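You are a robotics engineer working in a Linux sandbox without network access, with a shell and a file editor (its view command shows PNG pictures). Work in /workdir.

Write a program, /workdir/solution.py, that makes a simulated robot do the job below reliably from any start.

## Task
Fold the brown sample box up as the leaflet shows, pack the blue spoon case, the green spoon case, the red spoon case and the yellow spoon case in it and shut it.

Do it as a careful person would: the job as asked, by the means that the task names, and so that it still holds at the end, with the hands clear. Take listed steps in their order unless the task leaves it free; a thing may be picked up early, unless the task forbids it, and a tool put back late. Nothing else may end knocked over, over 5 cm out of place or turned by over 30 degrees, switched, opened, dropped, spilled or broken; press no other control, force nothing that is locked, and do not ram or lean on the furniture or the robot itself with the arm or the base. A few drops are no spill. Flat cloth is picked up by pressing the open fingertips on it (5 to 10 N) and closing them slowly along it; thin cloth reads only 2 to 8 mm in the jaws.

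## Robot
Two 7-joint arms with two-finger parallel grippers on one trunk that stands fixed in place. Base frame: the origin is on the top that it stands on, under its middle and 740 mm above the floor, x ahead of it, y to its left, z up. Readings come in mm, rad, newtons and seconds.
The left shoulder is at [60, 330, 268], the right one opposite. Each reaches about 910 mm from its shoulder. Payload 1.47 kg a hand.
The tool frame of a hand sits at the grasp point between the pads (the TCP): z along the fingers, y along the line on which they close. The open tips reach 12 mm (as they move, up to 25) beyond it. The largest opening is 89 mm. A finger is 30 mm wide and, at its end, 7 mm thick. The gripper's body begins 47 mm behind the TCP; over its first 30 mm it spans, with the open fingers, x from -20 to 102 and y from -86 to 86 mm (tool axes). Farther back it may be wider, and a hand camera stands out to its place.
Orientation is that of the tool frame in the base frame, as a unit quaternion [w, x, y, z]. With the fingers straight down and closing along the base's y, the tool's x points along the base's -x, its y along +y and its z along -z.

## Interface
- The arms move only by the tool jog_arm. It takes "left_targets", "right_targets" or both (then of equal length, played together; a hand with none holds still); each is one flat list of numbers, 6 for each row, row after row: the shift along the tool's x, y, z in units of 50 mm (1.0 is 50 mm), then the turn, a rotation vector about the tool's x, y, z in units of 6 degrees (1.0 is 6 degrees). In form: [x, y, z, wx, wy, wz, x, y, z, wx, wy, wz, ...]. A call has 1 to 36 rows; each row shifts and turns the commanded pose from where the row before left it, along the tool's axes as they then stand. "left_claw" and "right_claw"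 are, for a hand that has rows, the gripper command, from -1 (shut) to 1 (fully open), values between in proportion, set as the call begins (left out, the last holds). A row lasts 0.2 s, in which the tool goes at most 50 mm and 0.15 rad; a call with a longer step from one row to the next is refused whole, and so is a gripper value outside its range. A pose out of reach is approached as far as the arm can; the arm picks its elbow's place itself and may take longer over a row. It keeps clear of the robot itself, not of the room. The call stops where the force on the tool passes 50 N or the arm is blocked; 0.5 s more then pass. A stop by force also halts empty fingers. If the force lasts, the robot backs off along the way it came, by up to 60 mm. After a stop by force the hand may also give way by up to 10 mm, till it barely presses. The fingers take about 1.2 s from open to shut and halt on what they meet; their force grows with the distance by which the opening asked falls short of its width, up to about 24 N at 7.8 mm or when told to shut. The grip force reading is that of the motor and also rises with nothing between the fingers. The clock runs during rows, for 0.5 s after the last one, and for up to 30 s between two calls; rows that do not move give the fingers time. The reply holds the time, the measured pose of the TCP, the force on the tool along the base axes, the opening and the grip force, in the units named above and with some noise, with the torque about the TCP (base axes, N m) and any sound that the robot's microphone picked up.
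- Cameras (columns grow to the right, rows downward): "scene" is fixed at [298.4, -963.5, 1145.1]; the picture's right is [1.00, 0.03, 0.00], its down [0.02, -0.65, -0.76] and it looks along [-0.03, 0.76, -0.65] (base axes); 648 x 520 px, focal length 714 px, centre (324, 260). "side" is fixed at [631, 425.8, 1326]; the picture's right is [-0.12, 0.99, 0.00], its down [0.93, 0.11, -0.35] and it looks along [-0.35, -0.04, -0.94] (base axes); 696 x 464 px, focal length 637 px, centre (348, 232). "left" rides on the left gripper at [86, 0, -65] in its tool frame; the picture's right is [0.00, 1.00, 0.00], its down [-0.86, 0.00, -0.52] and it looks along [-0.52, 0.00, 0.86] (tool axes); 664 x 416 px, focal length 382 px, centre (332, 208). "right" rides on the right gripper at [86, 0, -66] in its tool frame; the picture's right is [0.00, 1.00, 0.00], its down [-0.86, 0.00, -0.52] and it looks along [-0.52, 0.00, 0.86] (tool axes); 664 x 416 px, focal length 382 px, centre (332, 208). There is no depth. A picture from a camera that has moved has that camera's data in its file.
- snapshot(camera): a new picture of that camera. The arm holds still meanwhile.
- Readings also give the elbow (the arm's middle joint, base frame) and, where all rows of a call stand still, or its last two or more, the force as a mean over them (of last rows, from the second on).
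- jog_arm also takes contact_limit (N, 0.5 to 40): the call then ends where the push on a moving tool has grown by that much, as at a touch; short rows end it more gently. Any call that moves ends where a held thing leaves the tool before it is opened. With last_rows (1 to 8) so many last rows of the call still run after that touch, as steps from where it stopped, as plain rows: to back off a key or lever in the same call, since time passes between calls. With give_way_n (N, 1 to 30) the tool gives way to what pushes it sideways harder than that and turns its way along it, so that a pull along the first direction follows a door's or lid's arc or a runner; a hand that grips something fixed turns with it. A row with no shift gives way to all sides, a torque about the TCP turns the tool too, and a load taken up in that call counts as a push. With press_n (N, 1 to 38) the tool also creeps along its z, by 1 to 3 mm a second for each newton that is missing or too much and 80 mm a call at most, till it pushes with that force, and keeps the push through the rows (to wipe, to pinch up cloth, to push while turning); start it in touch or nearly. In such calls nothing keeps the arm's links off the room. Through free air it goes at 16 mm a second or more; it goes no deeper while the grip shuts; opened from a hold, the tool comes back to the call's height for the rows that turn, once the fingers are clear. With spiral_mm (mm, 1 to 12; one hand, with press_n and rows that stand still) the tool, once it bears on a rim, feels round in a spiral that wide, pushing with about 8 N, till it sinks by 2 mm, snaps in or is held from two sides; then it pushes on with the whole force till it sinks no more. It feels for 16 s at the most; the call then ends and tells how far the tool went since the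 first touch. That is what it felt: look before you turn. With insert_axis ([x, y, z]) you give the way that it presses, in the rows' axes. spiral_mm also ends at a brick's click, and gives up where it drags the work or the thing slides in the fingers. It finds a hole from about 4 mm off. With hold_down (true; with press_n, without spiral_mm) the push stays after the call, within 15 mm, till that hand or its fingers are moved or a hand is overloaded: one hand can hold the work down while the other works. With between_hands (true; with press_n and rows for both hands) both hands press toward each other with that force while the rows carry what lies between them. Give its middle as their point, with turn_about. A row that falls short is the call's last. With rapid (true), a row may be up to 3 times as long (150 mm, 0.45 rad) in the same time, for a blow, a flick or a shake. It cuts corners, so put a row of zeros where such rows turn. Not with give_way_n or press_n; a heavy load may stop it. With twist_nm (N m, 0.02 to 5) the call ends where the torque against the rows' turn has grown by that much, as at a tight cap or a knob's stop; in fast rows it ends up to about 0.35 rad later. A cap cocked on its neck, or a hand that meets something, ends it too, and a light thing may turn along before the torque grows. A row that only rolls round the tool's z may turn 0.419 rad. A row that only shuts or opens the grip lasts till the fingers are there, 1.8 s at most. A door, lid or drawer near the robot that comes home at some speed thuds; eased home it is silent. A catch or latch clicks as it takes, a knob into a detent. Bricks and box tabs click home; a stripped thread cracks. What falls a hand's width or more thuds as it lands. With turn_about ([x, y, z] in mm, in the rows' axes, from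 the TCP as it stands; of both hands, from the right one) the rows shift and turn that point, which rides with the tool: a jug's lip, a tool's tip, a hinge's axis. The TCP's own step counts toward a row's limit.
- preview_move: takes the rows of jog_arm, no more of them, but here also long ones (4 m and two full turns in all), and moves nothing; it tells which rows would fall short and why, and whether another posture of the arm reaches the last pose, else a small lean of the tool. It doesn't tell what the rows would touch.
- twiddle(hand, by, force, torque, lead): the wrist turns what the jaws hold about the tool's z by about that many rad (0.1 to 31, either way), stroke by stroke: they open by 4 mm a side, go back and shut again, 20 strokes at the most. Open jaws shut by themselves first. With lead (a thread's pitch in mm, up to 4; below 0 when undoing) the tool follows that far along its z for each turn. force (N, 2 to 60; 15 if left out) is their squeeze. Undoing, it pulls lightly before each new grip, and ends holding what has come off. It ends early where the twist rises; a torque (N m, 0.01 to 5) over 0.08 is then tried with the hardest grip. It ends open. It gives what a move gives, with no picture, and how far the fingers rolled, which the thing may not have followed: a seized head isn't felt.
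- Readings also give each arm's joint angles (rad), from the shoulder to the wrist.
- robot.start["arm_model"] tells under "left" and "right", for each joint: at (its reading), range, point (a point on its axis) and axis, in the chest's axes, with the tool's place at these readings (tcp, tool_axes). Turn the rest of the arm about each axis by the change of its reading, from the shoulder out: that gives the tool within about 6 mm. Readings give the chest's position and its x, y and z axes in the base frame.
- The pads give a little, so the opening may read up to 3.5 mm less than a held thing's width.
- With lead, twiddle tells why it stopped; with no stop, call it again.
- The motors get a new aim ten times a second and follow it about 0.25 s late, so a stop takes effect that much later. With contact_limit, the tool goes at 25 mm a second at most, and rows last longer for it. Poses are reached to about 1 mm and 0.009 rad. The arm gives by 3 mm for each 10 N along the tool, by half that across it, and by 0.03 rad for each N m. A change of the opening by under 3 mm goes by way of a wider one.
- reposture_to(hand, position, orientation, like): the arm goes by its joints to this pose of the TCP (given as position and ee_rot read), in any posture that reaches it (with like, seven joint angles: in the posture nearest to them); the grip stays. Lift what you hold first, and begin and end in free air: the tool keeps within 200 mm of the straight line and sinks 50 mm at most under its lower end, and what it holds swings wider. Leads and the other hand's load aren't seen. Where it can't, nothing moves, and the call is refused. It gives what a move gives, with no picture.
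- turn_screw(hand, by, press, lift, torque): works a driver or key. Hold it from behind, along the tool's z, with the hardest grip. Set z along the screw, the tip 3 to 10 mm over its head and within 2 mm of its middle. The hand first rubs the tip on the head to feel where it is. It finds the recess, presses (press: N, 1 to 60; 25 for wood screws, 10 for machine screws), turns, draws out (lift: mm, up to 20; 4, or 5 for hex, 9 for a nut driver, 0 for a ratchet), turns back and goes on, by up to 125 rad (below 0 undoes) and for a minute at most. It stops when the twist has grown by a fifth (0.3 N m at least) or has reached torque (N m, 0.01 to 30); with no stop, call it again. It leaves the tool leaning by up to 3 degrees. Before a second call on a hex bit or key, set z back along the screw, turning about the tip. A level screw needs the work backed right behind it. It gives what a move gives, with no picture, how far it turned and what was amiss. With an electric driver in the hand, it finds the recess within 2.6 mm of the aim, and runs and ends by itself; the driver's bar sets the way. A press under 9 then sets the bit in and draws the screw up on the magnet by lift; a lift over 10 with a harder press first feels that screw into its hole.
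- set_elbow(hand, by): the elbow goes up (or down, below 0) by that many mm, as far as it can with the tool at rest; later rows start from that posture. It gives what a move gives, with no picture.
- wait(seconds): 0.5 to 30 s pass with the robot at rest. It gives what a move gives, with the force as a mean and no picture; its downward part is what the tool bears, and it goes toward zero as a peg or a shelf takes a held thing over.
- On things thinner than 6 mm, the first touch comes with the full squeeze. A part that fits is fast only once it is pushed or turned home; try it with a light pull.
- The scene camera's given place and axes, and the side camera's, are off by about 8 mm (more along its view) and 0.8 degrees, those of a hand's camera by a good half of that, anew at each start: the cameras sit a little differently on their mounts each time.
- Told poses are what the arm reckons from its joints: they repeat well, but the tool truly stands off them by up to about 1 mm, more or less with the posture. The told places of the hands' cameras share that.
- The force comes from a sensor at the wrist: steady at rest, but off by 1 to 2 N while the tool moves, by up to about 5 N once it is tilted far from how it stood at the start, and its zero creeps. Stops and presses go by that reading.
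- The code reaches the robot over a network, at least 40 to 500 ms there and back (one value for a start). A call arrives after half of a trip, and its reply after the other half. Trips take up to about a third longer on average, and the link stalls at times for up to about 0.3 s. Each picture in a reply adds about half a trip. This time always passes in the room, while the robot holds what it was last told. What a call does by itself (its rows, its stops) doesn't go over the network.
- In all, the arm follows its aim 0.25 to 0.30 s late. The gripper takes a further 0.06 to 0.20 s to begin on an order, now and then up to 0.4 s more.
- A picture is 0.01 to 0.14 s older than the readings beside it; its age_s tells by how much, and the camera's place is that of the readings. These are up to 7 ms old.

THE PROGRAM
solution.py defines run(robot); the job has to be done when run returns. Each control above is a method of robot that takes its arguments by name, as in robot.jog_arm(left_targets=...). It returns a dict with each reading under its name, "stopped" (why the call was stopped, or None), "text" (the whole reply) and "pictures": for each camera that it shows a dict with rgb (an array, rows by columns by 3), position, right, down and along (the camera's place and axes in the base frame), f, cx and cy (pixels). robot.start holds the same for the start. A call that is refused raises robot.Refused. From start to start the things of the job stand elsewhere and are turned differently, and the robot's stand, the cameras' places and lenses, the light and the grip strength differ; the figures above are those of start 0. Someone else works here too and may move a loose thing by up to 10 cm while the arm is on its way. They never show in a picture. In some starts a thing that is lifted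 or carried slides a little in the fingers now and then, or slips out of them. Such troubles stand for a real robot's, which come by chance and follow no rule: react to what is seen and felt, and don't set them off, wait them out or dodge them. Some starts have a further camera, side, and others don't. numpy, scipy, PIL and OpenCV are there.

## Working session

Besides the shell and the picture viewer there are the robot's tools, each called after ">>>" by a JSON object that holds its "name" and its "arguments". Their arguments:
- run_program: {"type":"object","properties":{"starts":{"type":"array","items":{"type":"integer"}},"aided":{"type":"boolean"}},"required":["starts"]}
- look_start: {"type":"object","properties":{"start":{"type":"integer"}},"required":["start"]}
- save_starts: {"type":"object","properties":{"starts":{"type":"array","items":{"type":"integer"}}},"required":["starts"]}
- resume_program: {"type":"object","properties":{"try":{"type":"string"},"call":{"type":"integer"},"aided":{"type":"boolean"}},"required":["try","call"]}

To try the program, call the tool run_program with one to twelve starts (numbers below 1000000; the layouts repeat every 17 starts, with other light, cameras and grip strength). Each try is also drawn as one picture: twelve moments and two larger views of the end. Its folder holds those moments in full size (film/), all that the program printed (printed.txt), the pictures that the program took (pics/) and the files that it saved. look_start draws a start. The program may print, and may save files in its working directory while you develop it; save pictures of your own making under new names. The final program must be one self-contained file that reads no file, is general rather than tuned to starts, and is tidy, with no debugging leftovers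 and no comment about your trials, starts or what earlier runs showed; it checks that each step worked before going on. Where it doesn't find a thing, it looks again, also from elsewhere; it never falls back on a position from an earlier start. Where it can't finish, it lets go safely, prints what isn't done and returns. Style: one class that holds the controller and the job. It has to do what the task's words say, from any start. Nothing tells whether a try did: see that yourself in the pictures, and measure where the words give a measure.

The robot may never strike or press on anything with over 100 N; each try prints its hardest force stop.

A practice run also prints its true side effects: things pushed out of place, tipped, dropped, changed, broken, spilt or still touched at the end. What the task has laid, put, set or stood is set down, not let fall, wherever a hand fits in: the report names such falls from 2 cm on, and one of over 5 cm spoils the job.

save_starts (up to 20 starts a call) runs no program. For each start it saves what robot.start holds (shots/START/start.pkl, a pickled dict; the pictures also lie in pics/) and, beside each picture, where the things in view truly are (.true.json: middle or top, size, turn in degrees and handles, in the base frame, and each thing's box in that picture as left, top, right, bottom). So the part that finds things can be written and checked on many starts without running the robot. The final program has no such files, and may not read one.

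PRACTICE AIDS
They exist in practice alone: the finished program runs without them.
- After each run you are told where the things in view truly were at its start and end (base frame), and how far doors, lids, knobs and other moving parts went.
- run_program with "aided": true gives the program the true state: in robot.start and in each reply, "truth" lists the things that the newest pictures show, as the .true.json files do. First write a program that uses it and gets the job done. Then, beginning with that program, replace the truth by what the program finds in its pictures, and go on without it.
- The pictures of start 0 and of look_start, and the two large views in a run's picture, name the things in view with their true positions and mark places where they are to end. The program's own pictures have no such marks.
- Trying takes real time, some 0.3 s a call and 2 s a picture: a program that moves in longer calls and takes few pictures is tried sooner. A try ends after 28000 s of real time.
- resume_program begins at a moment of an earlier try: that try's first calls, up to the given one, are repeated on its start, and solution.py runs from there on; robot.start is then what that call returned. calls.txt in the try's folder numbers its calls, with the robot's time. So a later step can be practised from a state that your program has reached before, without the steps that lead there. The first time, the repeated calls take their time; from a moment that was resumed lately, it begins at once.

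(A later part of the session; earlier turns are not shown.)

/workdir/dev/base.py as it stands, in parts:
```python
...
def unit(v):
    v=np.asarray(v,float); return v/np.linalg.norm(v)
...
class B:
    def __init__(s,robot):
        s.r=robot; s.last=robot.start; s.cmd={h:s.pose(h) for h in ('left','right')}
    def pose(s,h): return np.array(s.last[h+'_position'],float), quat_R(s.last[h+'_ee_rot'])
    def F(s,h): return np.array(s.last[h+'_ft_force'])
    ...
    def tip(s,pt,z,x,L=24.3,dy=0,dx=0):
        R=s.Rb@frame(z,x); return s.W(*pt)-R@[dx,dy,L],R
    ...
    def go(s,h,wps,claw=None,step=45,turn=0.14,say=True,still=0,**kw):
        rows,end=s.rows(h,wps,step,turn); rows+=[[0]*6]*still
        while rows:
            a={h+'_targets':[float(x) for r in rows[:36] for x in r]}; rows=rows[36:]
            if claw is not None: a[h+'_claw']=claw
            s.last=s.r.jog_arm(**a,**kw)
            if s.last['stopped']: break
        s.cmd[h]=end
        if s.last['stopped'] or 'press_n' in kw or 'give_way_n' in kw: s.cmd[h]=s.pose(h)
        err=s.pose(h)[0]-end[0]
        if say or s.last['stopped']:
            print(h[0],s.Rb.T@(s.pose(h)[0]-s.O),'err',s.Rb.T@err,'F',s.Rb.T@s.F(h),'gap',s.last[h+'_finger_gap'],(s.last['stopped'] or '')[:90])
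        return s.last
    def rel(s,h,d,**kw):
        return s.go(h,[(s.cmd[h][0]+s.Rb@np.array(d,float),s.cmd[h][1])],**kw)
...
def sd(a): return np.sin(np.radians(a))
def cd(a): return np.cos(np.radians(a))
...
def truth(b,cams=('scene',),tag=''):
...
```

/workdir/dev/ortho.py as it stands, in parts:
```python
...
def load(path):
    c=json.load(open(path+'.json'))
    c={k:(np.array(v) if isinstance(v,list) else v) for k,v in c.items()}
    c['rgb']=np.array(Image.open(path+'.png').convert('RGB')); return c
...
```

>>> {"name": "run_program", "arguments": {"starts": [10], "aided": true}}

```text
start 10: the program ran to its end; ended at 142 s after 47 calls; force stops 0; side effects: none; picture: runs/005_start10/film.png
truly, at the start (base frame, mm): brown sample box middle [240.0, 2.0, 2.0], turned 112.0 degrees; blue spoon case middle [291.0, 291.0, 14.0], turned 94.0 degrees; brown sample box inside top [239.0, 2.0, 3.0], turned 112.0 degrees; green spoon case middle [289.0, 389.0, 14.0], turned 89.0 degrees; red spoon case middle [217.0, 289.0, 14.0], turned 87.0 degrees; yellow spoon case middle [215.0, 387.0, 14.0], turned 93.0 degrees; blue t-shirt middle [19.0, 601.0, 22.0], its own corners (two of the hem, then the upper outer ends) [[-140.0, 710.0, 40.0], [130.0, 701.0, 34.0], [176.0, 578.0, 20.0], [-119.0, 555.0, 36.0]], the middle of its top edge [54.0, 476.0, 44.0], 23% lying open; laundry basket middle [15.0, 600.0, 25.0], turned 90.0 degrees; brown sample box inner wall middle [374.0, 55.0, 2.0], turned to -0.0 degrees (shut 90.0, open 0.0); brown sample box wall top middle [349.0, 46.0, 2.0], turned to -0.0 degrees (shut 90.0, open 0.0); brown sample box left front ear middle [369.0, -70.0, 2.0], turned to -0.0 degrees (shut 90.0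, open 0.0); brown sample box front wall middle [324.0, 36.0, 2.0], turned to -0.0 degrees (shut 90.0, open 0.0); brown sample box left side middle [283.0, -105.0, 2.0], turned to 0.0 degrees (shut 90.0, open 0.0); brown sample box right front ear middle [284.0, 143.0, 2.0], turned to -0.0 degrees (shut 90.0, open 0.0); steel tray middle [253.0, 339.0, 6.0], turned 91.0 degrees; brown sample box right side middle [198.0, 109.0, 2.0], turned to 0.0 degrees (shut 90.0, open 0.0)
truly, at the end (base frame, mm): brown sample box middle [239.0, 6.0, 2.0], turned 112.0 degrees; blue spoon case middle [291.0, 291.0, 14.0], turned 94.0 degrees; brown sample box inside top [238.0, 5.0, 3.0], turned 112.0 degrees; green spoon case middle [289.0, 389.0, 14.0], turned 89.0 degrees; red spoon case middle [217.0, 289.0, 14.0], turned 87.0 degrees; yellow spoon case middle [215.0, 387.0, 14.0], turned 93.0 degrees; brown sample box left side middle [282.0, -101.0, 2.0], turned to -0.1 degrees (shut 90.0, open 0.0); brown sample box left back ear middle [199.0, -135.0, 2.0], turned to 0.1 degrees (shut 90.0, open 0.0); brown sample box left front ear middle [368.0, -66.0, 2.0], turned to 0.1 degrees (shut 90.0, open 0.0); brown sample box back wall middle [156.0, -28.0, 2.0], turned to -0.0 degrees (shut 90.0, open 0.0); brown sample box front wall middle [323.0, 39.0, 2.0], turned to 0.0 degrees (shut 90.0, open 0.0); brown sample box left lid wing middle [113.0, -158.0, 2.0], turned to -0.0 degrees (shut 90.0, open 0.0); brown sample box wall top middle [348.0, 49.0, 2.0], turned to -0.0 degrees (shut 90.0, open 0.0); brown sample box inner wall middle [372.0, 59.0, 2.0], turned to -0.0 degrees (shut 90.0, open 0.0); brown sample box lid middle [77.0, -60.0, 2.0], turned to 0.0 degrees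 (shut 90.0, open 0.0); brown sample box right side middle [196.0, 112.0, 2.0], turned to 0.0 degrees (shut 90.0, open 0.0)
truly, parts that move: brown sample box inner wall turns from 90 (shut) to 0 (open) degrees: -0 at the start, -0 to -0 on the way, -0 at the end; brown sample box wall top turns from 90 (shut) to 0 (open) degrees: -0 at the start, -0 to -0 on the way, -0 at the end; brown sample box left front ear turns from 90 (shut) to 0 (open) degrees: -0 at the start, -0 to 0.1 on the way, 0.1 at the end; brown sample box front wall turns from 90 (shut) to 0 (open) degrees: -0 at the start, -0 to -0 on the way, 0 at the end; brown sample box left side turns from 90 (shut) to 0 (open) degrees: 0 at the start, -0.1 to 0 on the way, -0.1 at the end; brown sample box right front ear turns from 90 (shut) to 0 (open) degrees: -0 at the start, -0 to -0 on the way, -0 at the end; brown sample box right side turns from 90 (shut) to 0 (open) degrees: 0 at the start, 0 to 0 on the way, 0 at the end; brown sample box left back ear turns from 90 (shut) to 0 (open) degrees: 0 at the start, 0 to 0.1 on the way, 0.1 at the end
 [-0.  -0.1  0.8] gap 0.0 stopped in row 8 (right hand): the force on the tool changed by as much as was asked; the 
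r [  -0.3 -155.5   24.2] err [ 0.1  0.1 -0.6] F [0.  0.  0.5] gap 0.0 
r [  -1.1 -141.8   25.4] err [-0.7 -6.2  0.6] F [0.2 0.1 0.2] gap 0.0 stopped in row 16 (right hand): the force on the tool changed by as much as was asked; the
r [   0.1 -141.4   24.5] err [ 1.2 -0.1 -0.9] F [ 0.1 -0.   0.1] gap 0.0 
r [  -0.5 -140.6   28.7] err [ 0.6  0.6 -0.8] F [ 0.1 -0.3  0. ] gap 0.0 
r [  -0.3 -140.6   33.6] err [ 0.8 -0.   0. ] F [-0.1  0.   0.3] gap 0.0 
  T  [239.0, 6.0, 2.0] 112.0 tilt 0 
r [  -1.1 -142.4   41.4] err [ 0.6  0.2 -0.1] F [ 0.1 -0.3  0.2] gap 0.0 
r [  -1.  -139.4   47.8] err [ 0.7 -0.3  0.1] F [-0.1 -0.2  0. ] gap 0.0 
  T  [239.0, 6.0, 2.0] 112.0 tilt 0 
r [  -0.9 -131.9   51.6] err [ 0.8 -0.2 -0.4] F [ 0.   0.1 -0.2] gap 0.0 
r [  -1.2 -122.    52.2] err [ 0.5 -0.1  0.3] F [ 0.1 -0.1  0.4] gap 0.0 
  T  [239.0, 6.0, 2.0] 112.0 tilt 0 
r [  -0.9 -110.3   48.5] err [0.8 0.3 0.4] F [ 0.1 -0.3  0.2] gap 0.0 
r [ -1.1 -98.6  42.3] err [ 0.6 -0.2  0.5] F [ 0.  -0.2  0.3] gap 0.0 
  T  [239.0, 6.0, 2.0] 112.0 tilt 0 
r [ -1.1 -98.6  42.4] err [ 0.6 -0.2  0.6] F [ 0.1 -0.2  0.4] gap 0.0 
  T held [239.0, 6.0, 2.0] 112.0 tilt 0 
r [  -1.  -138.4   41.8] err [ 0.7 -0.  -0. ] F [ 0.2  0.1 -0.1] gap 0.0 
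  T free [239.0, 6.0, 2.0] 112.0 tilt 0 
r [ -1.  -98.1  42. ] err [0.7 0.3 0.2] F [-0.1 -0.3  0.3] gap 0.0 
r [ -1.2 -86.9  41.9] err [ 0.4 -0.5  0.1] F [-0.1  0.2  0.1] gap 0.0 
  T held [239.0, 6.0, 2.0] 112.0 tilt 0 
r [  -0.7 -138.1   41.9] err [1.  0.3 0.1] F [ 0.1 -0.   0.4] gap 0.0 
  T free [239.0, 6.0, 2.0] 112.0 tilt 0 
r [ -1.5 -98.2  42.4] err [0.2 0.2 0.6] F [ 0.1 -0.1  0.3] gap 0.0 
r [ -1.1 -77.1  42.2] err [ 0.6 -0.7  0.4] F [-0.  -0.1  0.4] gap 0.0 
  T held [239.0, 6.0, 2.0] 112.0 tilt 0 
r [  -1.5 -139.4   41.8] err [ 0.2 -1.  -0. ] F [-0.1 -0.1  0.2] gap 0.0 
  T free [239.0, 6.0, 2.0] 112.0 tilt 0 
r [  -0.9 -100.    41.9] err [ 0.7 -1.6  0.1] F [-0.1  0.   0.5] gap 0.0 
r [ -0.8 -70.   42.7] err [ 0.9 -1.6  0.9] F [-0.  -0.1  0.4] gap 0.0 
  T held [239.0, 6.0, 2.0] 112.0 tilt 0 
r [  -0.9 -139.8   42.1] err [ 0.7 -1.4  0.3] F [ 0.2 -0.1  0.5] gap 0.0 
  T free [239.0, 6.0, 2.0] 112.0 tilt 0 
r [  -1.2 -100.7   42.2] err [ 0.5 -2.3  0.4] F [-0.3 -0.2  0.3] gap 0.0 
r [  -1.  -139.7   41.9] err [ 0.7 -1.3  0.1] F [ 0.1 -0.1  0.4] gap 0.0 
  T 30s [239.0, 6.0, 2.0] 112.0 tilt 0 
  T 60s [239.0, 6.0, 2.0] 112.0 tilt 0
```

```bash
cd /workdir; head -9 runs/005_start10/printed.txt
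```

```text
  T  [240.0, 2.0, 2.0] 112.0 tilt 0 
r [  -1.  -200.4  224.4] err [-1.  -0.4  0.1] F [-0.1 -0.2  0.1] gap 0.0 
l [ 38.6 468.1 261.5] err [ 38.6 387.9 227.5] F [-0.1  0.6 -0.4] gap 0.0 
l [ 40.  472.5 242.2] err [ 40.  392.2 228.2] F [ 0.   0.5 -0.3] gap 0.0 
l [ 40.2 473.1 238.8] err [ 40.2 392.8 228.8] F [ 0.   0.5 -0.1] gap 0.0 
r [  -0.6 -155.4   32.1] err [-0.6 -0.4 -0.2] F [-0.1  0.1  0.3] gap 0.0 
r [  -0.4 -155.6   24.2] err [-0.4 -0.6  6.9] F [-0.  -0.1  0.8] gap 0.0 stopped in row 8 (right hand): the force on the tool changed by as much as was asked; the 
r [  -0.3 -155.5   24.2] err [ 0.1  0.1 -0.6] F [0.  0.  0.5] gap 0.0 
r [  -1.1 -141.8   25.4] err [-0.7 -6.2  0.6] F [0.2 0.1 0.2] gap 0.0 stopped in row 16 (right hand): the force on the tool changed by as much as was asked; the
```

View /workdir/runs/005_start10/film.png

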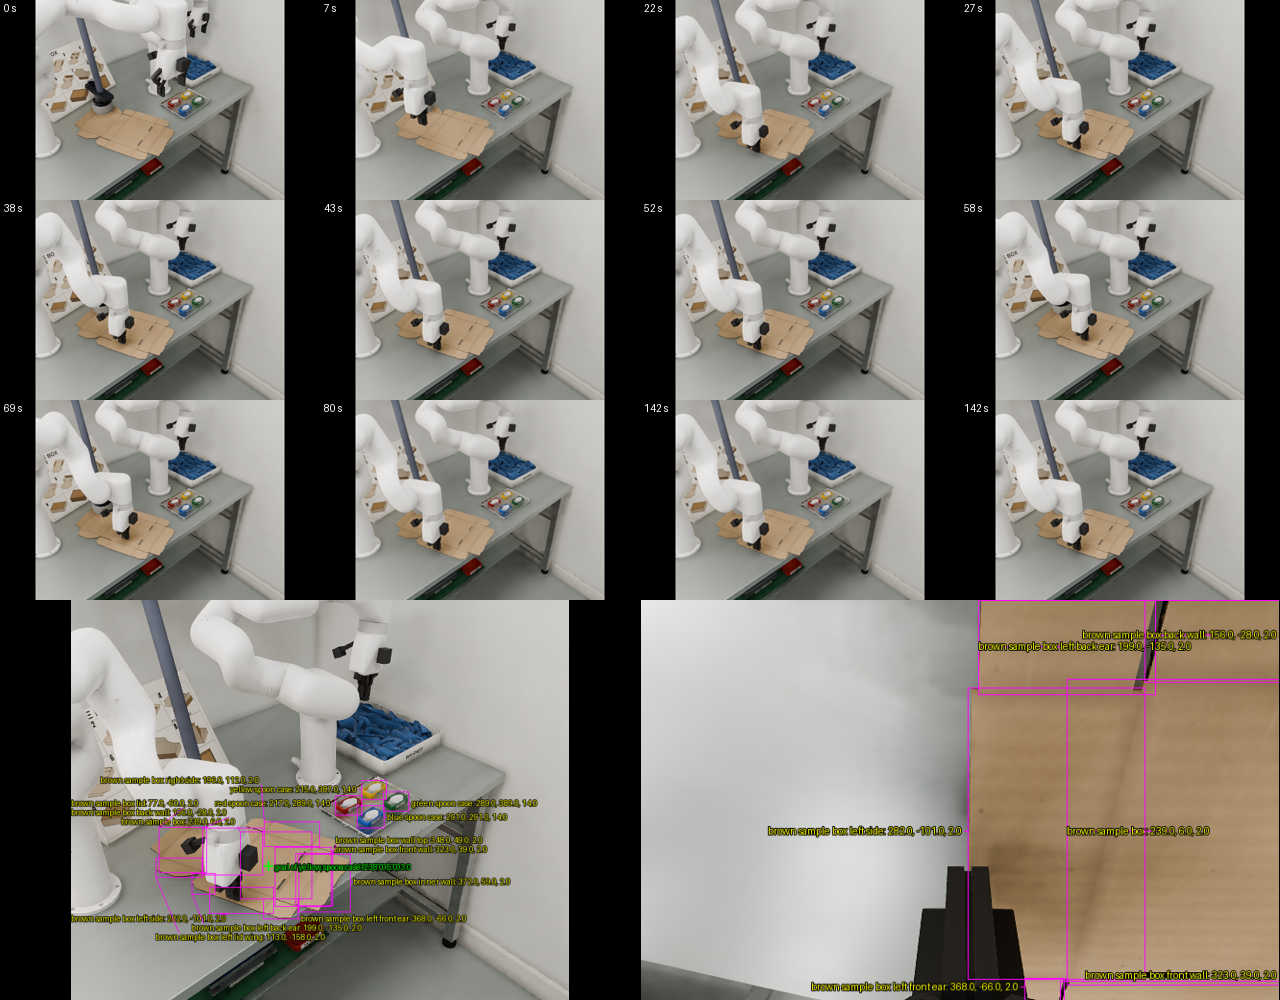

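```bash
cd /workdir; cat >> dev/base.py <<'EOF'
def skew(a): return np.array([[0,-a[2],a[1]],[a[2],0,-a[0]],[-a[1],a[0],0]])
def rotvec(R):
    v=np.array([R[2,1]-R[1,2],R[0,2]-R[2,0],R[1,0]-R[0,1]])/2; s=np.linalg.norm(v); c=(np.trace(R)-1)/2
    if s<1e-6: return v if c>0 else Rot.from_matrix(R).as_rotvec()
    return v*np.arctan2(s,c)/s
class Arm:
    def __init__(s,m,chest):
        s.at=np.array(m['at']); s.lo,s.hi=np.array(m['range']).T
        s.pt=np.array(m['point'])+chest; s.ax=np.array([unit(a) for a in m['axis']])
        s.tcp=np.array(m['tcp'])+chest; s.R=Rot.from_matrix(np.array(m['tool_axes']).T).as_matrix()
        s.K=[skew(a) for a in s.ax]; s.K2=[k@k for k in s.K]; s.sg=s.ax[0,2]
    def fk(s,q):
        R=np.eye(3); t=np.zeros(3); P=np.empty((7,3)); A=np.empty((7,3))
        for i,d in enumerate(q-s.at):
            P[i]=R@s.pt[i]+t; A[i]=R@s.ax[i]
            R=R@(np.eye(3)+np.sin(d)*s.K[i]+(1-np.cos(d))*s.K2[i]); t=P[i]-R@s.pt[i]
        return R@s.tcp+t,R@s.R,P,A
    def ik(s,p,R,q,iters=60):
        q=np.array(q,float)
        for _ in range(iters):
            c,C,P,A=s.fk(q); e=np.r_[(p-c)/300,rotvec(R@C.T)]
            if np.abs(e).max()<1e-3: return q
            J=np.vstack([np.cross(A,c-P).T/300,A.T]); Ji=J.T@np.linalg.inv(J@J.T+1e-3*np.eye(6))
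            d=Ji@e; d*=min(1,.4/np.abs(d).max()); q=q+d
            q[6]=(q[6]+np.pi)%(2*np.pi)-np.pi
            q[:6]=np.clip(q[:6],s.lo[:6]+.02,s.hi[:6]-.02)
        return None
    def solve(s,p,R):
        w=p-R[:,2]*200-s.pt[0]
        return s.ik(p,R,[s.sg*np.arctan2(w[1],w[0]),0,0,2.2,0,1.0,0])
def transit(b,h,p,R,high=170,**kw):
    if not hasattr(b,'arm'): b.arm={k:Arm(b.model[k],np.array([0,0,268.])) for k in ('left','right')}
    A=b.arm[h]; p0,R0=b.cmd[h]; q0=np.array(b.last[h+'_joint angles'])
    a=np.r_[p0[:2],max(p0[2],high)]; e=np.r_[p[:2],max(p[2],high)]
    qa=A.ik(a,R0,q0); qe=A.solve(e,R)
    print('  q',h,np.round(qe,2).tolist())
    n=int(np.abs(qe-qa).max()/.1)+1
    wps=[(a,R0)]
    for t in np.arange(1,n)/n:
        c,C,_,_=A.fk(qa+t*(qe-qa)); c[2]=max(c[2],min(a[2],e[2])); wps.append((c,C))
    b.go(h,wps+[(e,R),(p,R)],**kw)
    print('  got',b.last[h+'_joint angles'])
EOF
cat > dev/model.py <<'EOF'
EOF
python3 - <<'EOF'
import pickle
s=pickle.load(open('/workdir/shots/0/start.pkl','rb'))
t=open('/workdir/dev/base.py').read()
t=t.replace("s.r=robot; s.last=robot.start;","s.r=robot; s.last=robot.start; s.model=robot.start.get('arm_model') or MODEL;")
t+="MODEL="+repr(s['arm_model'])+"\n"
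open('/workdir/dev/base.py','w').write(t)
EOF
cat > dev/e4.py <<'EOF'
def run(robot):
    b=B(robot); truth(b)
    L,Rt='left','right'
    D=[0,0,-1];X=[-1,0,0]
    transit(b,Rt,*b.tip((0,-155,10),D,X),claw=-1)
    z=[0,-sd(15),-cd(15)]
    transit(b,L,*b.tip((0,70,12),z,[-1,0,0]),claw=-1)
    b.rel(L,[0,0,-20],contact_limit=2,step=2)
    b.rel(L,[0,0,-5],still=3)
    b.rel(Rt,[0,0,-15],contact_limit=2,step=1.5)
    b.rel(Rt,[0,0,-0.3],still=2)
    b.rel(Rt,[0,20,0],contact_limit=3,step=1)
    b.rel(Rt,[0,1,0],still=3)
    prev=np.zeros(3)
    for a in (5,10,20,30,45,60,75,90):
        q=np.array([0,47*(1-cd(a)),47*sd(a)*min(1,1.25-a/170)]); b.rel(Rt,q-prev,step=2,still=3); prev=q
        if a in (10,30,60,90): truth(b)
    for over in (0,12,22,30):
        b.rel(Rt,[0,over,0],step=3,still=3); truth(b,tag='held')
        b.rel(Rt,[0,-over-40,0],step=5,still=3,say=False); truth(b,tag='free')
        b.rel(Rt,[0,40,0],step=5,still=3,say=False)
    b.rel(Rt,[0,-40,0],step=5,still=3,say=False)
    robot.wait(seconds=30); truth(b,tag='30s')
    robot.wait(seconds=30); truth(b,tag='60s')
EOF
cat dev/base.py dev/e4.py > solution.py
```

```text
(no output)
```

>>> {"name": "run_program", "arguments": {"starts": [10], "aided": true}}

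```text
start 10: the program ran to its end; ended at 156 s after 47 calls; force stops 0; side effects: sample box is still touched; picture: runs/006_start10/film.png
truly, at the start (base frame, mm): brown sample box middle [240.0, 2.0, 2.0], turned 112.0 degrees; blue spoon case middle [291.0, 291.0, 14.0], turned 94.0 degrees; brown sample box inside top [239.0, 2.0, 3.0], turned 112.0 degrees; green spoon case middle [289.0, 389.0, 14.0], turned 89.0 degrees; red spoon case middle [217.0, 289.0, 14.0], turned 87.0 degrees; yellow spoon case middle [215.0, 387.0, 14.0], turned 93.0 degrees; blue t-shirt middle [19.0, 601.0, 22.0], its own corners (two of the hem, then the upper outer ends) [[-140.0, 710.0, 40.0], [130.0, 701.0, 34.0], [176.0, 578.0, 20.0], [-119.0, 555.0, 36.0]], the middle of its top edge [54.0, 476.0, 44.0], 23% lying open; laundry basket middle [15.0, 600.0, 25.0], turned 90.0 degrees; brown sample box inner wall middle [374.0, 55.0, 2.0], turned to -0.0 degrees (shut 90.0, open 0.0); brown sample box wall top middle [349.0, 46.0, 2.0], turned to -0.0 degrees (shut 90.0, open 0.0); brown sample box left front ear middle [369.0, -70.0, 2.0], turned to -0.0 degrees (shut 90.0, open 0.0); brown sample box front wall middle [324.0, 36.0, 2.0], turned to -0.0 degrees (shut 90.0, open 0.0); brown sample box left side middle [283.0, -105.0, 2.0], turned to 0.0 degrees (shut 90.0, open 0.0); brown sample box right front ear middle [284.0, 143.0, 2.0], turned to -0.0 degrees (shut 90.0, open 0.0); steel tray middle [253.0, 339.0, 6.0], turned 91.0 degrees; brown sample box right side middle [198.0, 109.0, 2.0], turned to 0.0 degrees (shut 90.0, open 0.0)
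truly, at the end (base frame, mm): brown sample box middle [242.0, 0.0, 2.0], turned 111.0 degrees; blue spoon case middle [291.0, 291.0, 14.0], turned 94.0 degrees; brown sample box inside top [240.0, 0.0, 3.0], turned 111.0 degrees; green spoon case middle [289.0, 389.0, 14.0], turned 89.0 degrees; red spoon case middle [217.0, 289.0, 14.0], turned 87.0 degrees; yellow spoon case middle [215.0, 387.0, 14.0], turned 93.0 degrees; brown sample box right side middle [200.0, 108.0, 2.0], turned to 1.2 degrees (shut 90.0, open 0.0); brown sample box left side middle [283.0, -107.0, 5.0], turned to 8.0 degrees (shut 90.0, open 0.0); brown sample box right back ear middle [116.0, 75.0, 2.0], turned to 0.1 degrees (shut 90.0, open 0.0); brown sample box left back ear middle [200.0, -139.0, 5.0], turned to 0.0 degrees (shut 90.0, open 0.0); brown sample box right front ear middle [286.0, 141.0, 2.0], turned to 0.0 degrees (shut 90.0, open 0.0); brown sample box left front ear middle [369.0, -73.0, 5.0], turned to -0.0 degrees (shut 90.0, open 0.0); brown sample box back wall middle [157.0, -32.0, 2.0], turned to 0.1 degrees (shut 90.0, open 0.0); brown sample box front wall middle [326.0, 33.0, 2.0], turned to 0.0 degrees (shut 90.0, open 0.0); brown sample box wall top middle [351.0, 43.0, 2.0], turned to -0.0 degrees (shut 90.0, open 0.0); brown sample box inner wall middle [375.0, 53.0, 2.0], turned to -0.0 degrees (shut 90.0, open 0.0)
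truly, parts that move: brown sample box inner wall turns from 90 (shut) to 0 (open) degrees: -0 at the start, -0 to -0 on the way, -0 at the end; brown sample box wall top turns from 90 (shut) to 0 (open) degrees: -0 at the start, -0 to -0 on the way, -0 at the end; brown sample box left front ear turns from 90 (shut) to 0 (open) degrees: -0 at the start, -0 to -0 on the way, -0 at the end; brown sample box front wall turns from 90 (shut) to 0 (open) degrees: -0 at the start, -0 to 0.1 on the way, 0 at the end; brown sample box left side turns from 90 (shut) to 0 (open) degrees: 0 at the start, 0 to 14.2 on the way, 8 at the end; brown sample box right front ear turns from 90 (shut) to 0 (open) degrees: -0 at the start, -0 to -0 on the way, 0 at the end; brown sample box right side turns from 90 (shut) to 0 (open) degrees: 0 at the start, 0 to 3 on the way, 1.2 at the end; brown sample box left back ear turns from 90 (shut) to 0 (open) degrees: 0 at the start, 0 to 0.1 on the way, 0 at the end
0.0 
  got [0.583, -0.11, 0.094, 2.843, 0.023, 0.41, -2.869]
  q left [1.21, -0.78, -0.22, 2.93, -0.18, 0.73, -1.61]
l [-0.4 75.8 36.7] err [-0.4 -0.5  1.2] F [-0.1  0.2 -0.3] gap 0.0 
  got [1.21, -0.188, -0.115, 3.049, 0.312, 0.024, -1.977]
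l [-0.5 75.5 27.2] err [-0.5 -0.8 11.7] F [-0.1  0.1  1.4] gap 0.0 stopped in row 7 (left hand): the force on the tool changed by as much as was asked; the c
l [-0.4 74.6 26. ] err [ 0.1 -0.9  3.8] F [-5.  17.1 45.2] gap 0.0 
r [  -0.6 -155.1   24.3] err [-0.6 -0.1  5. ] F [ 0.2 -0.1  0.3] gap 0.0 stopped in row 9 (right hand): the force on the tool changed by as much as was asked; the 
r [  -0.6 -155.    24.3] err [0.  0.1 0.3] F [-0.1 -0.1  0.3] gap 0.0 
r [  -0.4 -147.2   24.3] err [  0.3 -12.1   0.3] F [-0.2 -0.1  0.7] gap 0.0 stopped in row 10 (right hand): the force on the tool changed by as much as was asked; the
r [  -0.7 -146.8   24.3] err [-0.3 -0.7  0. ] F [ 0.8 -2.5  0.7] gap 0.0 
r [  -0.2 -146.8   27.8] err [ 0.1 -0.8 -0.6] F [-0.7 -2.1 -0.5] gap 0.0 
r [  -0.5 -146.    32.2] err [-0.2 -0.6 -0.3] F [ 0.4 -3.6 -0.8] gap 0.0 
  T  [242.0, 1.0, 3.0] 112.0 tilt 1 LS=4 RS=1
r [  -1.9 -143.2   39.4] err [-0.  -1.6 -1. ] F [ 0.2 -6.8 -0.7] gap 0.0 
r [  -2.4 -141.2   47.4] err [-0.5 -3.  -0.4] F [ 0.2 -9.6 -0.7] gap 0.0 
  T  [241.0, 1.0, 6.0] 111.0 tilt 3 LS=14 RS=3 BW=1
r [   1.5 -131.1   56.3] err [ 0.   0.1 -0.7] F [-0.2 -0.2  0.1] gap 0.0 
r [   0.9 -121.7   60.5] err [-0.6 -0.3 -0.3] F [ 0.  -0.2  0.2] gap 0.0 
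  T  [241.0, 1.0, 2.0] 111.0 tilt 0 RS=1 LS=8
r [   0.9 -110.7   60.3] err [-0.6 -0.6 -0.7] F [ 0.2 -0.1  0.2] gap 0.0 
r [  0.5 -98.8  57.1] err [-1.  -1.  -1.1] F [0.  0.1 0.2] gap 0.0 
  T  [241.0, 1.0, 2.0] 111.0 tilt 0 RS=1 LS=8
r [  0.5 -98.8  57.1] err [-1.  -1.  -1.1] F [0.  0.1 0.1] gap 0.0 
  T held [241.0, 1.0, 2.0] 111.0 tilt 0 RS=1 LS=8
  T free [241.0, 1.0, 2.0] 111.0 tilt 0 RS=1 LS=8
r [  0.4 -86.4  58.2] err [-1.1 -0.5  0. ] F [-0.1 -0.4  0.3] gap 0.0 
  T held [241.0, 1.0, 2.0] 111.0 tilt 0 RS=1 LS=8
  T free [241.0, 1.0, 2.0] 111.0 tilt 0 RS=1 LS=8
r [  0.7 -76.4  57.3] err [-0.8 -0.5 -0.9] F [ 0.2 -0.2  0.5] gap 0.0 
  T held [241.0, 1.0, 2.0] 111.0 tilt 0 RS=1 LS=8
  T free [241.0, 1.0, 2.0] 111.0 tilt 0 RS=1 LS=8
r [ -0.7 -68.8  57.5] err [-2.2 -0.9 -0.7] F [ 0.1 -0.   0.6] gap 0.0 
  T held [241.0, 1.0, 2.0] 111.0 tilt 0 RS=1 LS=8
  T free [241.0, 1.0, 2.0] 111.0 tilt 0 RS=1 LS=8
  T 30s [242.0, 0.0, 2.0] 111.0 tilt 0 RS=1 LS=8
  T 60s [242.0, 0.0, 2.0] 111.0 tilt 0 RS=1 LS=8
```

```bash
cd /workdir; head -18 $(ls -d runs/*|tail -1)/printed.txt | cut -c1-130
```

```text
  T  [240.0, 2.0, 2.0] 112.0 tilt 0 
  q right [0.91, -0.53, -0.24, 2.69, -0.14, 0.97, -2.74]
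r [  -1.3 -155.3   34.2] err [-1.3 -0.3 -0.1] F [-0.1  0.1  0. ] gap 0.0 
  got [0.583, -0.11, 0.094, 2.843, 0.023, 0.41, -2.869]
  q left [1.21, -0.78, -0.22, 2.93, -0.18, 0.73, -1.61]
l [-0.4 75.8 36.7] err [-0.4 -0.5  1.2] F [-0.1  0.2 -0.3] gap 0.0 
  got [1.21, -0.188, -0.115, 3.049, 0.312, 0.024, -1.977]
l [-0.5 75.5 27.2] err [-0.5 -0.8 11.7] F [-0.1  0.1  1.4] gap 0.0 stopped in row 7 (left hand): the force on the tool changed by 
l [-0.4 74.6 26. ] err [ 0.1 -0.9  3.8] F [-5.  17.1 45.2] gap 0.0 
r [  -0.6 -155.1   24.3] err [-0.6 -0.1  5. ] F [ 0.2 -0.1  0.3] gap 0.0 stopped in row 9 (right hand): the force on the tool chan
r [  -0.6 -155.    24.3] err [0.  0.1 0.3] F [-0.1 -0.1  0.3] gap 0.0 
r [  -0.4 -147.2   24.3] err [  0.3 -12.1   0.3] F [-0.2 -0.1  0.7] gap 0.0 stopped in row 10 (right hand): the force on the tool 
r [  -0.7 -146.8   24.3] err [-0.3 -0.7  0. ] F [ 0.8 -2.5  0.7] gap 0.0 
r [  -0.2 -146.8   27.8] err [ 0.1 -0.8 -0.6] F [-0.7 -2.1 -0.5] gap 0.0 
r [  -0.5 -146.    32.2] err [-0.2 -0.6 -0.3] F [ 0.4 -3.6 -0.8] gap 0.0 
  T  [242.0, 1.0, 3.0] 112.0 tilt 1 LS=4 RS=1
r [  -1.9 -143.2   39.4] err [-0.  -1.6 -1. ] F [ 0.2 -6.8 -0.7] gap 0.0 
r [  -2.4 -141.2   47.4] err [-0.5 -3.  -0.4] F [ 0.2 -9.6 -0.7] gap 0.0 
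```

```bash
cd /workdir; cat > dev/e4.py <<'EOF'
def run(robot):
    b=B(robot); truth(b)
    L,Rt='left','right'
    D=[0,0,-1];X=[-1,0,0]
    transit(b,Rt,*b.tip((0,-152,10),D,X),claw=-1)
    z=[0,-sd(15),-cd(15)]
    transit(b,L,*b.tip((0,-20,12),z,[-1,0,0]),claw=-1)
    b.rel(L,[0,0,-20],contact_limit=2,step=2,say=False)
    b.rel(L,[0,0,0],still=3,press_n=20,hold_down=True)
    b.rel(Rt,[0,0,-15],contact_limit=2,step=1.5)
    b.rel(Rt,[0,0,-0.3],still=2,say=False)
    b.rel(Rt,[0,20,0],contact_limit=3,step=1)
    b.rel(Rt,[0,1,0],still=3)
    prev=np.zeros(3)
    for a in (10,20,30,45,60,75,90):
        q=np.array([0,47*(1-cd(a)),47*sd(a)*min(1,1.2-a/170)]); b.rel(Rt,q-prev,step=2,still=3); prev=q
        if a in (30,60,90): truth(b); print(b.F(L))
    for over in (0,8,16,24):
        b.rel(Rt,[0,over,0],step=3,still=3); truth(b,tag='held')
        b.rel(Rt,[0,-over-40,0],step=5,still=3,say=False); truth(b,tag='free')
        b.rel(Rt,[0,40,0],step=5,still=3,say=False)
    b.rel(Rt,[0,-40,0],step=5,still=3,say=False)
    robot.wait(seconds=30); truth(b,tag='30s')
    robot.wait(seconds=30); truth(b,tag='60s')
EOF
sed -i "s/^    print('  q',h.*$//; s/^    print('  got'.*$//; s/\[:90\])/[:22])/" dev/base.py
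cat dev/base.py dev/e4.py > solution.py
```

```text
(no output)
```

>>> {"name": "run_program", "arguments": {"starts": [10], "aided": true}}

```text
start 10: the program ran to its end; ended at 153 s after 45 calls; force stops 0; side effects: sample box is still touched; picture: runs/007_start10/film.png
truly, at the start (base frame, mm): brown sample box middle [240.0, 2.0, 2.0], turned 112.0 degrees; blue spoon case middle [291.0, 291.0, 14.0], turned 94.0 degrees; brown sample box inside top [239.0, 2.0, 3.0], turned 112.0 degrees; green spoon case middle [289.0, 389.0, 14.0], turned 89.0 degrees; red spoon case middle [217.0, 289.0, 14.0], turned 87.0 degrees; yellow spoon case middle [215.0, 387.0, 14.0], turned 93.0 degrees; blue t-shirt middle [19.0, 601.0, 22.0], its own corners (two of the hem, then the upper outer ends) [[-140.0, 710.0, 40.0], [130.0, 701.0, 34.0], [176.0, 578.0, 20.0], [-119.0, 555.0, 36.0]], the middle of its top edge [54.0, 476.0, 44.0], 23% lying open; laundry basket middle [15.0, 600.0, 25.0], turned 90.0 degrees; brown sample box inner wall middle [374.0, 55.0, 2.0], turned to -0.0 degrees (shut 90.0, open 0.0); brown sample box wall top middle [349.0, 46.0, 2.0], turned to -0.0 degrees (shut 90.0, open 0.0); brown sample box left front ear middle [369.0, -70.0, 2.0], turned to -0.0 degrees (shut 90.0, open 0.0); brown sample box front wall middle [324.0, 36.0, 2.0], turned to -0.0 degrees (shut 90.0, open 0.0); brown sample box left side middle [283.0, -105.0, 2.0], turned to 0.0 degrees (shut 90.0, open 0.0); brown sample box right front ear middle [284.0, 143.0, 2.0], turned to -0.0 degrees (shut 90.0, open 0.0); steel tray middle [253.0, 339.0, 6.0], turned 91.0 degrees; brown sample box right side middle [198.0, 109.0, 2.0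], turned to 0.0 degrees (shut 90.0, open 0.0)
truly, at the end (base frame, mm): brown sample box middle [242.0, -2.0, 2.0], turned 112.0 degrees; blue spoon case middle [291.0, 291.0, 14.0], turned 94.0 degrees; brown sample box inside top [241.0, -2.0, 3.0], turned 112.0 degrees; green spoon case middle [289.0, 389.0, 14.0], turned 89.0 degrees; red spoon case middle [217.0, 289.0, 14.0], turned 87.0 degrees; yellow spoon case middle [215.0, 387.0, 14.0], turned 93.0 degrees; brown sample box left side middle [285.0, -109.0, 2.0], turned to 0.3 degrees (shut 90.0, open 0.0); brown sample box back wall middle [158.0, -35.0, 2.0], turned to 0.1 degrees (shut 90.0, open 0.0); brown sample box front wall middle [326.0, 31.0, 2.0], turned to 0.1 degrees (shut 90.0, open 0.0); brown sample box left back ear middle [201.0, -142.0, 2.0], turned to 0.1 degrees (shut 90.0, open 0.0); brown sample box left front ear middle [370.0, -75.0, 2.0], turned to -0.0 degrees (shut 90.0, open 0.0); brown sample box wall top middle [351.0, 41.0, 2.0], turned to -0.0 degrees (shut 90.0, open 0.0); brown sample box right side middle [200.0, 105.0, 2.0], turned to 0.1 degrees (shut 90.0, open 0.0); brown sample box inner wall middle [376.0, 51.0, 2.0], turned to -0.0 degrees (shut 90.0, open 0.0); brown sample box right back ear middle [117.0, 72.0, 2.0], turned to 0.1 degrees (shut 90.0, open 0.0); brown sample box right front ear middle [286.0, 139.0, 2.0], turned to -0.0 degrees (shut 90.0, open 0.0)
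truly, parts that move: brown sample box inner wall turns from 90 (shut) to 0 (open) degrees: -0 at the start, -0 to -0 on the way, -0 at the end; brown sample box wall top turns from 90 (shut) to 0 (open) degrees: -0 at the start, -0 to -0 on the way, -0 at the end; brown sample box left front ear turns from 90 (shut) to 0 (open) degrees: -0 at the start, -0 to -0 on the way, -0 at the end; brown sample box front wall turns from 90 (shut) to 0 (open) degrees: -0 at the start, -0 to 0.1 on the way, 0.1 at the end; brown sample box left side turns from 90 (shut) to 0 (open) degrees: 0 at the start, 0 to 0.3 on the way, 0.3 at the end; brown sample box right front ear turns from 90 (shut) to 0 (open) degrees: -0 at the start, -0 to -0 on the way, -0 at the end; brown sample box right side turns from 90 (shut) to 0 (open) degrees: 0 at the start, 0 to 0.1 on the way, 0.1 at the end; brown sample box left back ear turns from 90 (shut) to 0 (open) degrees: 0 at the start, 0 to 0.1 on the way, 0.1 at the end
  T  [240.0, 2.0, 2.0] 112.0 tilt 0 
r [  -1.  -152.3   34.1] err [-1.  -0.3 -0.2] F [0.2 0.  0.1] gap 0.0 
l [ -1.2 -13.7  36.4] err [-1.2 -0.   0.9] F [ 0.   0.6 -0.6] gap 0.0 
l [ -0.  -13.7  27.2] err [-0.   0.  11.7] F [-0.2  0.4  0.2] gap 0.0 stopped in row 6 (left
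l [ -0.3 -17.1  26.2] err [-0.3 -3.4 -1. ] F [-0.4  7.5 18. ] gap 0.0 
r [  -0.9 -152.2   24.4] err [-0.9 -0.2  5.1] F [0.  0.  0.5] gap 0.0 stopped in row 9 (righ
r [  -0.5 -149.4   24.3] err [  0.4 -17.2   0.2] F [-0.  -0.1  0.2] gap 0.0 stopped in row 5 (righ
r [  -0.8 -148.7   24.4] err [-0.3 -0.3  0.1] F [ 0.2 -0.7  0.3] gap 0.0 
r [  -0.6 -148.1   32. ] err [-0.1 -0.4 -0.5] F [ 0.1 -0.   0.3] gap 0.0 
r [  -1.  -145.5   39.6] err [-0.5  0.  -0.8] F [-0.1 -0.3  0.2] gap 0.0 
r [  -1.2 -142.3   47.1] err [-0.7 -0.2 -0.7] F [-0.1 -0.2  0.2] gap 0.0 
  T  [242.0, -1.0, 2.0] 112.0 tilt 0 
[-2.7  5.6 19.1]
r [  -2.  -131.7   55.2] err [-0.8 -0.7 -0.2] F [ 0.2 -0.1  0.1] gap 0.0 
r [  -1.4 -122.2   59.1] err [-0.1 -0.8  0.3] F [ 0.  -0.2  0.2] gap 0.0 
  T  [242.0, -2.0, 2.0] 112.0 tilt 0 
[-2.8  5.4 19. ]
r [  -1.2 -109.4   58.7] err [-0.3 -0.3 -0. ] F [-0.1 -0.1  0.2] gap 0.0 
r [ -0.5 -97.9  56.1] err [ 0.3 -1.   0.3] F [ 0.1 -0.   0.4] gap 0.0 
  T  [242.0, -2.0, 2.0] 112.0 tilt 0 
[-2.8  5.  18.6]
r [ -0.5 -97.9  56. ] err [ 0.3 -1.   0.2] F [-0.  -0.1  0.3] gap 0.0 
  T held [242.0, -2.0, 2.0] 112.0 tilt 0 
  T free [242.0, -2.0, 2.0] 112.0 tilt 0 
r [ -1.  -94.3  55.7] err [-0.1 -5.4 -0.1] F [ -0.2 -12.8   3.1] gap 0.0 
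  T held [242.0, -2.0, 2.0] 112.0 tilt 0 
  T free [242.0, -2.0, 2.0] 112.0 tilt 0 
r [ -1.1 -90.4  55.2] err [-0.3 -9.4 -0.6] F [ -1.4 -23.    5.4] gap 0.0 
  T held [242.0, -1.0, 2.0] 112.0 tilt 0 
  T free [242.0, -1.0, 2.0] 112.0 tilt 0 
r [ -1.7 -86.4  55.2] err [ -0.4 -12.5  -0.6] F [ -2.1 -29.7   7.7] gap 0.0 
  T held [240.0, 3.0, 2.0] 112.0 tilt 0 
  T free [241.0, 0.0, 2.0] 112.0 tilt 0 
  T 30s [242.0, -1.0, 2.0] 112.0 tilt 0 
  T 60s [242.0, -2.0, 2.0] 112.0 tilt 0
```

```bash
cd /workdir; cat > dev/e4.py <<'EOF'
def run(robot):
    b=B(robot); truth(b)
    L,Rt='left','right'
    D=[0,0,-1];X=[-1,0,0]
    t0=time.time()
    transit(b,Rt,*b.tip((0,-152,10),D,X),claw=-1)
    z=[0,-sd(10),-cd(10)]
    transit(b,L,*b.tip((0,25,12),z,[-1,0,0]),claw=-1)
    b.rel(L,[0,0,-20],contact_limit=2,step=2,say=False)
    b.rel(L,[0,0,-3],still=2)
    b.rel(Rt,[0,0,-15],contact_limit=2,step=1.5,say=False)
    b.rel(Rt,[0,20,0],contact_limit=3,step=1)
    for i in range(4):
        b.rel(Rt,[0,.8,0],still=2)
        if (b.Rb.T@b.F(Rt))[1]<-5: break
    prev=np.zeros(3)
    for a in (5,10,20,30,45,60,75,90):
        q=np.array([0,47*(1-cd(a)),47*sd(a)*min(1,1.2-a/170)]); b.rel(Rt,q-prev,step=2,still=2); prev=q
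        if a in (30,60,90): truth(b); print(b.F(L))
    for over in (0,8,16,24):
        if over: b.rel(Rt,[0,over+25,0],step=5,still=3); truth(b,tag='held')
        b.rel(Rt,[0,-over-25,0],step=8,still=1,say=False); truth(b,tag='free')
    robot.wait(seconds=10); truth(b,tag='10s')
    print(time.time()-t0)
EOF
cat dev/base.py dev/e4.py > solution.py
```

```text
(no output)
```

>>> {"name": "run_program", "arguments": {"starts": [10], "aided": true}}

```text
start 10: the program ran to its end; ended at 84 s after 39 calls; force stops 0; side effects: sample box is still touched; picture: runs/008_start10/film.png
truly, at the start (base frame, mm): brown sample box middle [240.0, 2.0, 2.0], turned 112.0 degrees; blue spoon case middle [291.0, 291.0, 14.0], turned 94.0 degrees; brown sample box inside top [239.0, 2.0, 3.0], turned 112.0 degrees; green spoon case middle [289.0, 389.0, 14.0], turned 89.0 degrees; red spoon case middle [217.0, 289.0, 14.0], turned 87.0 degrees; yellow spoon case middle [215.0, 387.0, 14.0], turned 93.0 degrees; blue t-shirt middle [19.0, 601.0, 22.0], its own corners (two of the hem, then the upper outer ends) [[-140.0, 710.0, 40.0], [130.0, 701.0, 34.0], [176.0, 578.0, 20.0], [-119.0, 555.0, 36.0]], the middle of its top edge [54.0, 476.0, 44.0], 23% lying open; laundry basket middle [15.0, 600.0, 25.0], turned 90.0 degrees; brown sample box inner wall middle [374.0, 55.0, 2.0], turned to -0.0 degrees (shut 90.0, open 0.0); brown sample box wall top middle [349.0, 46.0, 2.0], turned to -0.0 degrees (shut 90.0, open 0.0); brown sample box left front ear middle [369.0, -70.0, 2.0], turned to -0.0 degrees (shut 90.0, open 0.0); brown sample box front wall middle [324.0, 36.0, 2.0], turned to -0.0 degrees (shut 90.0, open 0.0); brown sample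 box left side middle [283.0, -105.0, 2.0], turned to 0.0 degrees (shut 90.0, open 0.0); brown sample box right front ear middle [284.0, 143.0, 2.0], turned to -0.0 degrees (shut 90.0, open 0.0); steel tray middle [253.0, 339.0, 6.0], turned 91.0 degrees; brown sample box right side middle [198.0, 109.0, 2.0], turned to 0.0 degrees (shut 90.0, open 0.0)
truly, at the end (base frame, mm): brown sample box middle [239.0, 5.0, 2.0], turned 112.0 degrees; blue spoon case middle [291.0, 291.0, 14.0], turned 94.0 degrees; brown sample box inside top [238.0, 4.0, 3.0], turned 112.0 degrees; green spoon case middle [289.0, 389.0, 14.0], turned 89.0 degrees; red spoon case middle [217.0, 289.0, 14.0], turned 87.0 degrees; yellow spoon case middle [215.0, 387.0, 14.0], turned 93.0 degrees; brown sample box left side middle [282.0, -102.0, 2.0], turned to -0.0 degrees (shut 90.0, open 0.0); brown sample box right side middle [196.0, 112.0, 2.0], turned to 0.0 degrees (shut 90.0, open 0.0); brown sample box back wall middle [155.0, -29.0, 2.0], turned to 0.0 degrees (shut 90.0, open 0.0); brown sample box front wall middle [323.0, 39.0, 2.0], turned to -0.0 degrees (shut 90.0, open 0.0); brown sample box left back ear middle [199.0, -135.0, 2.0], turned to 0.0 degrees (shut 90.0, open 0.0); brown sample box left front ear middle [368.0, -67.0, 2.0], turned to 0.0 degrees (shut 90.0, open 0.0); brown sample box wall top middle [348.0, 49.0, 2.0], turned to -0.0 degrees (shut 90.0, open 0.0); brown sample box right back ear middle [113.0, 78.0, 2.0], turned to 0.0 degrees (shut 90.0, open 0.0); brown sample box right front ear middle [282.0, 146.0, 2.0], turned to -0.0 degrees (shut 90.0, open 0.0); brown sample box inner wall middle [372.0, 59.0, 2.0], turned to 0.0 degrees (shut 90.0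, open 0.0)
truly, parts that move: brown sample box inner wall turns from 90 (shut) to 0 (open) degrees: -0 at the start, -0 to -0 on the way, 0 at the end; brown sample box wall top turns from 90 (shut) to 0 (open) degrees: -0 at the start, -0 to -0 on the way, -0 at the end; brown sample box left front ear turns from 90 (shut) to 0 (open) degrees: -0 at the start, -0 to -0 on the way, 0 at the end; brown sample box front wall turns from 90 (shut) to 0 (open) degrees: -0 at the start, -0 to -0 on the way, -0 at the end; brown sample box left side turns from 90 (shut) to 0 (open) degrees: 0 at the start, 0 to 0 on the way, -0 at the end; brown sample box right front ear turns from 90 (shut) to 0 (open) degrees: -0 at the start, -0 to -0 on the way, -0 at the end; brown sample box right side turns from 90 (shut) to 0 (open) degrees: 0 at the start, 0 to 0 on the way, 0 at the end; brown sample box left back ear turns from 90 (shut) to 0 (open) degrees: 0 at the start, 0 to 0 on the way, 0 at the end
  T  [240.0, 2.0, 2.0] 112.0 tilt 0 
r [  -0.9 -152.6   34.2] err [-0.9 -0.6 -0.1] F [ 0.1 -0.2  0.3] gap 0.0 
l [-0.7 29.3 37. ] err [-0.7  0.1  1.1] F [ 0.2  0.2 -0.1] gap 0.0 
l [-0.7 29.1 27.4] err [-0.7 -0.2 11.5] F [0.6 0.3 0.4] gap 0.0 stopped in row 7 (left
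l [-0.7 29.  26.9] err [-0.  -0.1  2.5] F [-0.1  3.3  7.4] gap 0.0 
r [  -0.6 -152.5   24.4] err [-0.6 -0.5  5.1] F [-0.2 -0.3  0.7] gap 0.0 stopped in row 9 (righ
r [  -0.6 -145.    24.4] err [ -0.  -12.6   0. ] F [ 0.  -0.2  0.1] gap 0.0 stopped in row 10 (rig
r [  -0.6 -145.1   24.4] err [-0.  -0.9  0. ] F [ 0.1 -0.   0.3] gap 0.0 
r [  -1.  -144.1   24.5] err [-0.4 -0.7  0.1] F [0.2 0.2 0.3] gap 0.0 
r [  -0.4 -142.7   24.4] err [ 0.2 -0.1  0. ] F [ 0.2 -0.2  0.2] gap 0.0 
r [  -0.8 -141.9   24.3] err [-0.2 -0.1 -0.1] F [ 0.1 -0.2  0.4] gap 0.0 
r [  -1.  -142.1   28. ] err [-0.4 -0.4 -0.5] F [0.  0.1 0.3] gap 0.0 
r [  -0.4 -141.6   32.6] err [ 0.2 -0.4  0. ] F [ 0.1 -0.   0.3] gap 0.0 
r [  -0.6 -139.1   40.6] err [ 0.  -0.1  0.1] F [-0.1  0.   0.1] gap 0.0 
r [  -0.3 -136.    48.5] err [ 0.3 -0.5  0.6] F [ 0.1 -0.   0.3] gap 0.0 
  T  [239.0, 5.0, 2.0] 112.0 tilt 0 
[ 0.   0.4 -0.2]
r [  -0.6 -131.3   56.3] err [ 0.1 -0.1  0.8] F [ 0.1 -0.1  0.4] gap 0.0 
r [  -0.9 -122.5   59.3] err [-0.2 -1.   0.4] F [ 0.1 -0.   0.4] gap 0.0 
  T  [239.0, 5.0, 2.0] 112.0 tilt 0 
[-0.1  0.3 -0.2]
r [  -0.9 -110.9   59.6] err [-0.1 -0.8  0.8] F [-0.1 -0.2  0.3] gap 0.0 
r [ -1.  -99.8  56.8] err [-0.2 -1.8  0.9] F [-0.1  0.1  0.3] gap 0.0 
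  T  [239.0, 5.0, 2.0] 112.0 tilt 0 
[ 0.1  0.4 -0.2]
  T free [239.0, 5.0, 2.0] 112.0 tilt 0 
r [ -1.3 -90.9  56.9] err [-0.5 -0.9  1. ] F [0.1 0.1 0.4] gap 0.0 
  T held [239.0, 5.0, 2.0] 112.0 tilt 0 
  T free [239.0, 5.0, 2.0] 112.0 tilt 0 
r [ -1.1 -82.5  57.2] err [-0.3 -0.5  1.3] F [0.  0.  0.4] gap 0.0 
  T held [239.0, 5.0, 2.0] 112.0 tilt 0 
  T free [239.0, 5.0, 2.0] 112.0 tilt 0 
r [ -1.  -74.5  56.7] err [-0.2 -0.5  0.8] F [ 0.  -0.2  0.2] gap 0.0 
  T held [239.0, 5.0, 2.0] 112.0 tilt 0 
  T free [239.0, 5.0, 2.0] 112.0 tilt 0 
  T 10s [239.0, 5.0, 2.0] 112.0 tilt 0 
131.55434346199036
```

```bash
cd /workdir; python3 - <<'EOF'
t=open('dev/base.py').read()
t=t.replace("        s.cmd[h]=end\n","        s.cmd[h]=end\n        o='left' if h=='right' else 'right'; s.cmd[o]=s.pose(o)\n")
t+='''
def axis(b,h,d): return [float(x) for x in b.cmd[h][1].T@b.Rb@unit(d)]
def hold(b,h,n=20):
    b.rel(h,[0,0,-20],contact_limit=2,step=2,say=False)
    try: b.rel(h,[0,0,0],still=3,press_n=n,hold_down=True,insert_axis=axis(b,h,[0,0,-1]))
    except b.r.Refused as e:
        print('refused',e); b.rel(h,[0,0,0],still=3,press_n=n,hold_down=True)
'''
open('dev/base.py','w').write(t)
t=open('dev/e4.py').read()
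t=t.replace("""    b.rel(L,[0,0,-20],contact_limit=2,step=2,say=False)
    b.rel(L,[0,0,-3],still=2)
""","    hold(b,L)\n").replace("range(4)","range(6)")
t=t.replace("        if a in (30,60,90): truth(b); print(b.F(L))","        if a in (30,60,90):\n            T=truth(b); print(b.F(L))\n            if T['brown sample box left side']['now']<10: return")
open('dev/e4.py','w').write(t)
EOF
cat dev/base.py dev/e4.py > solution.py
```

```text
(no output)
```

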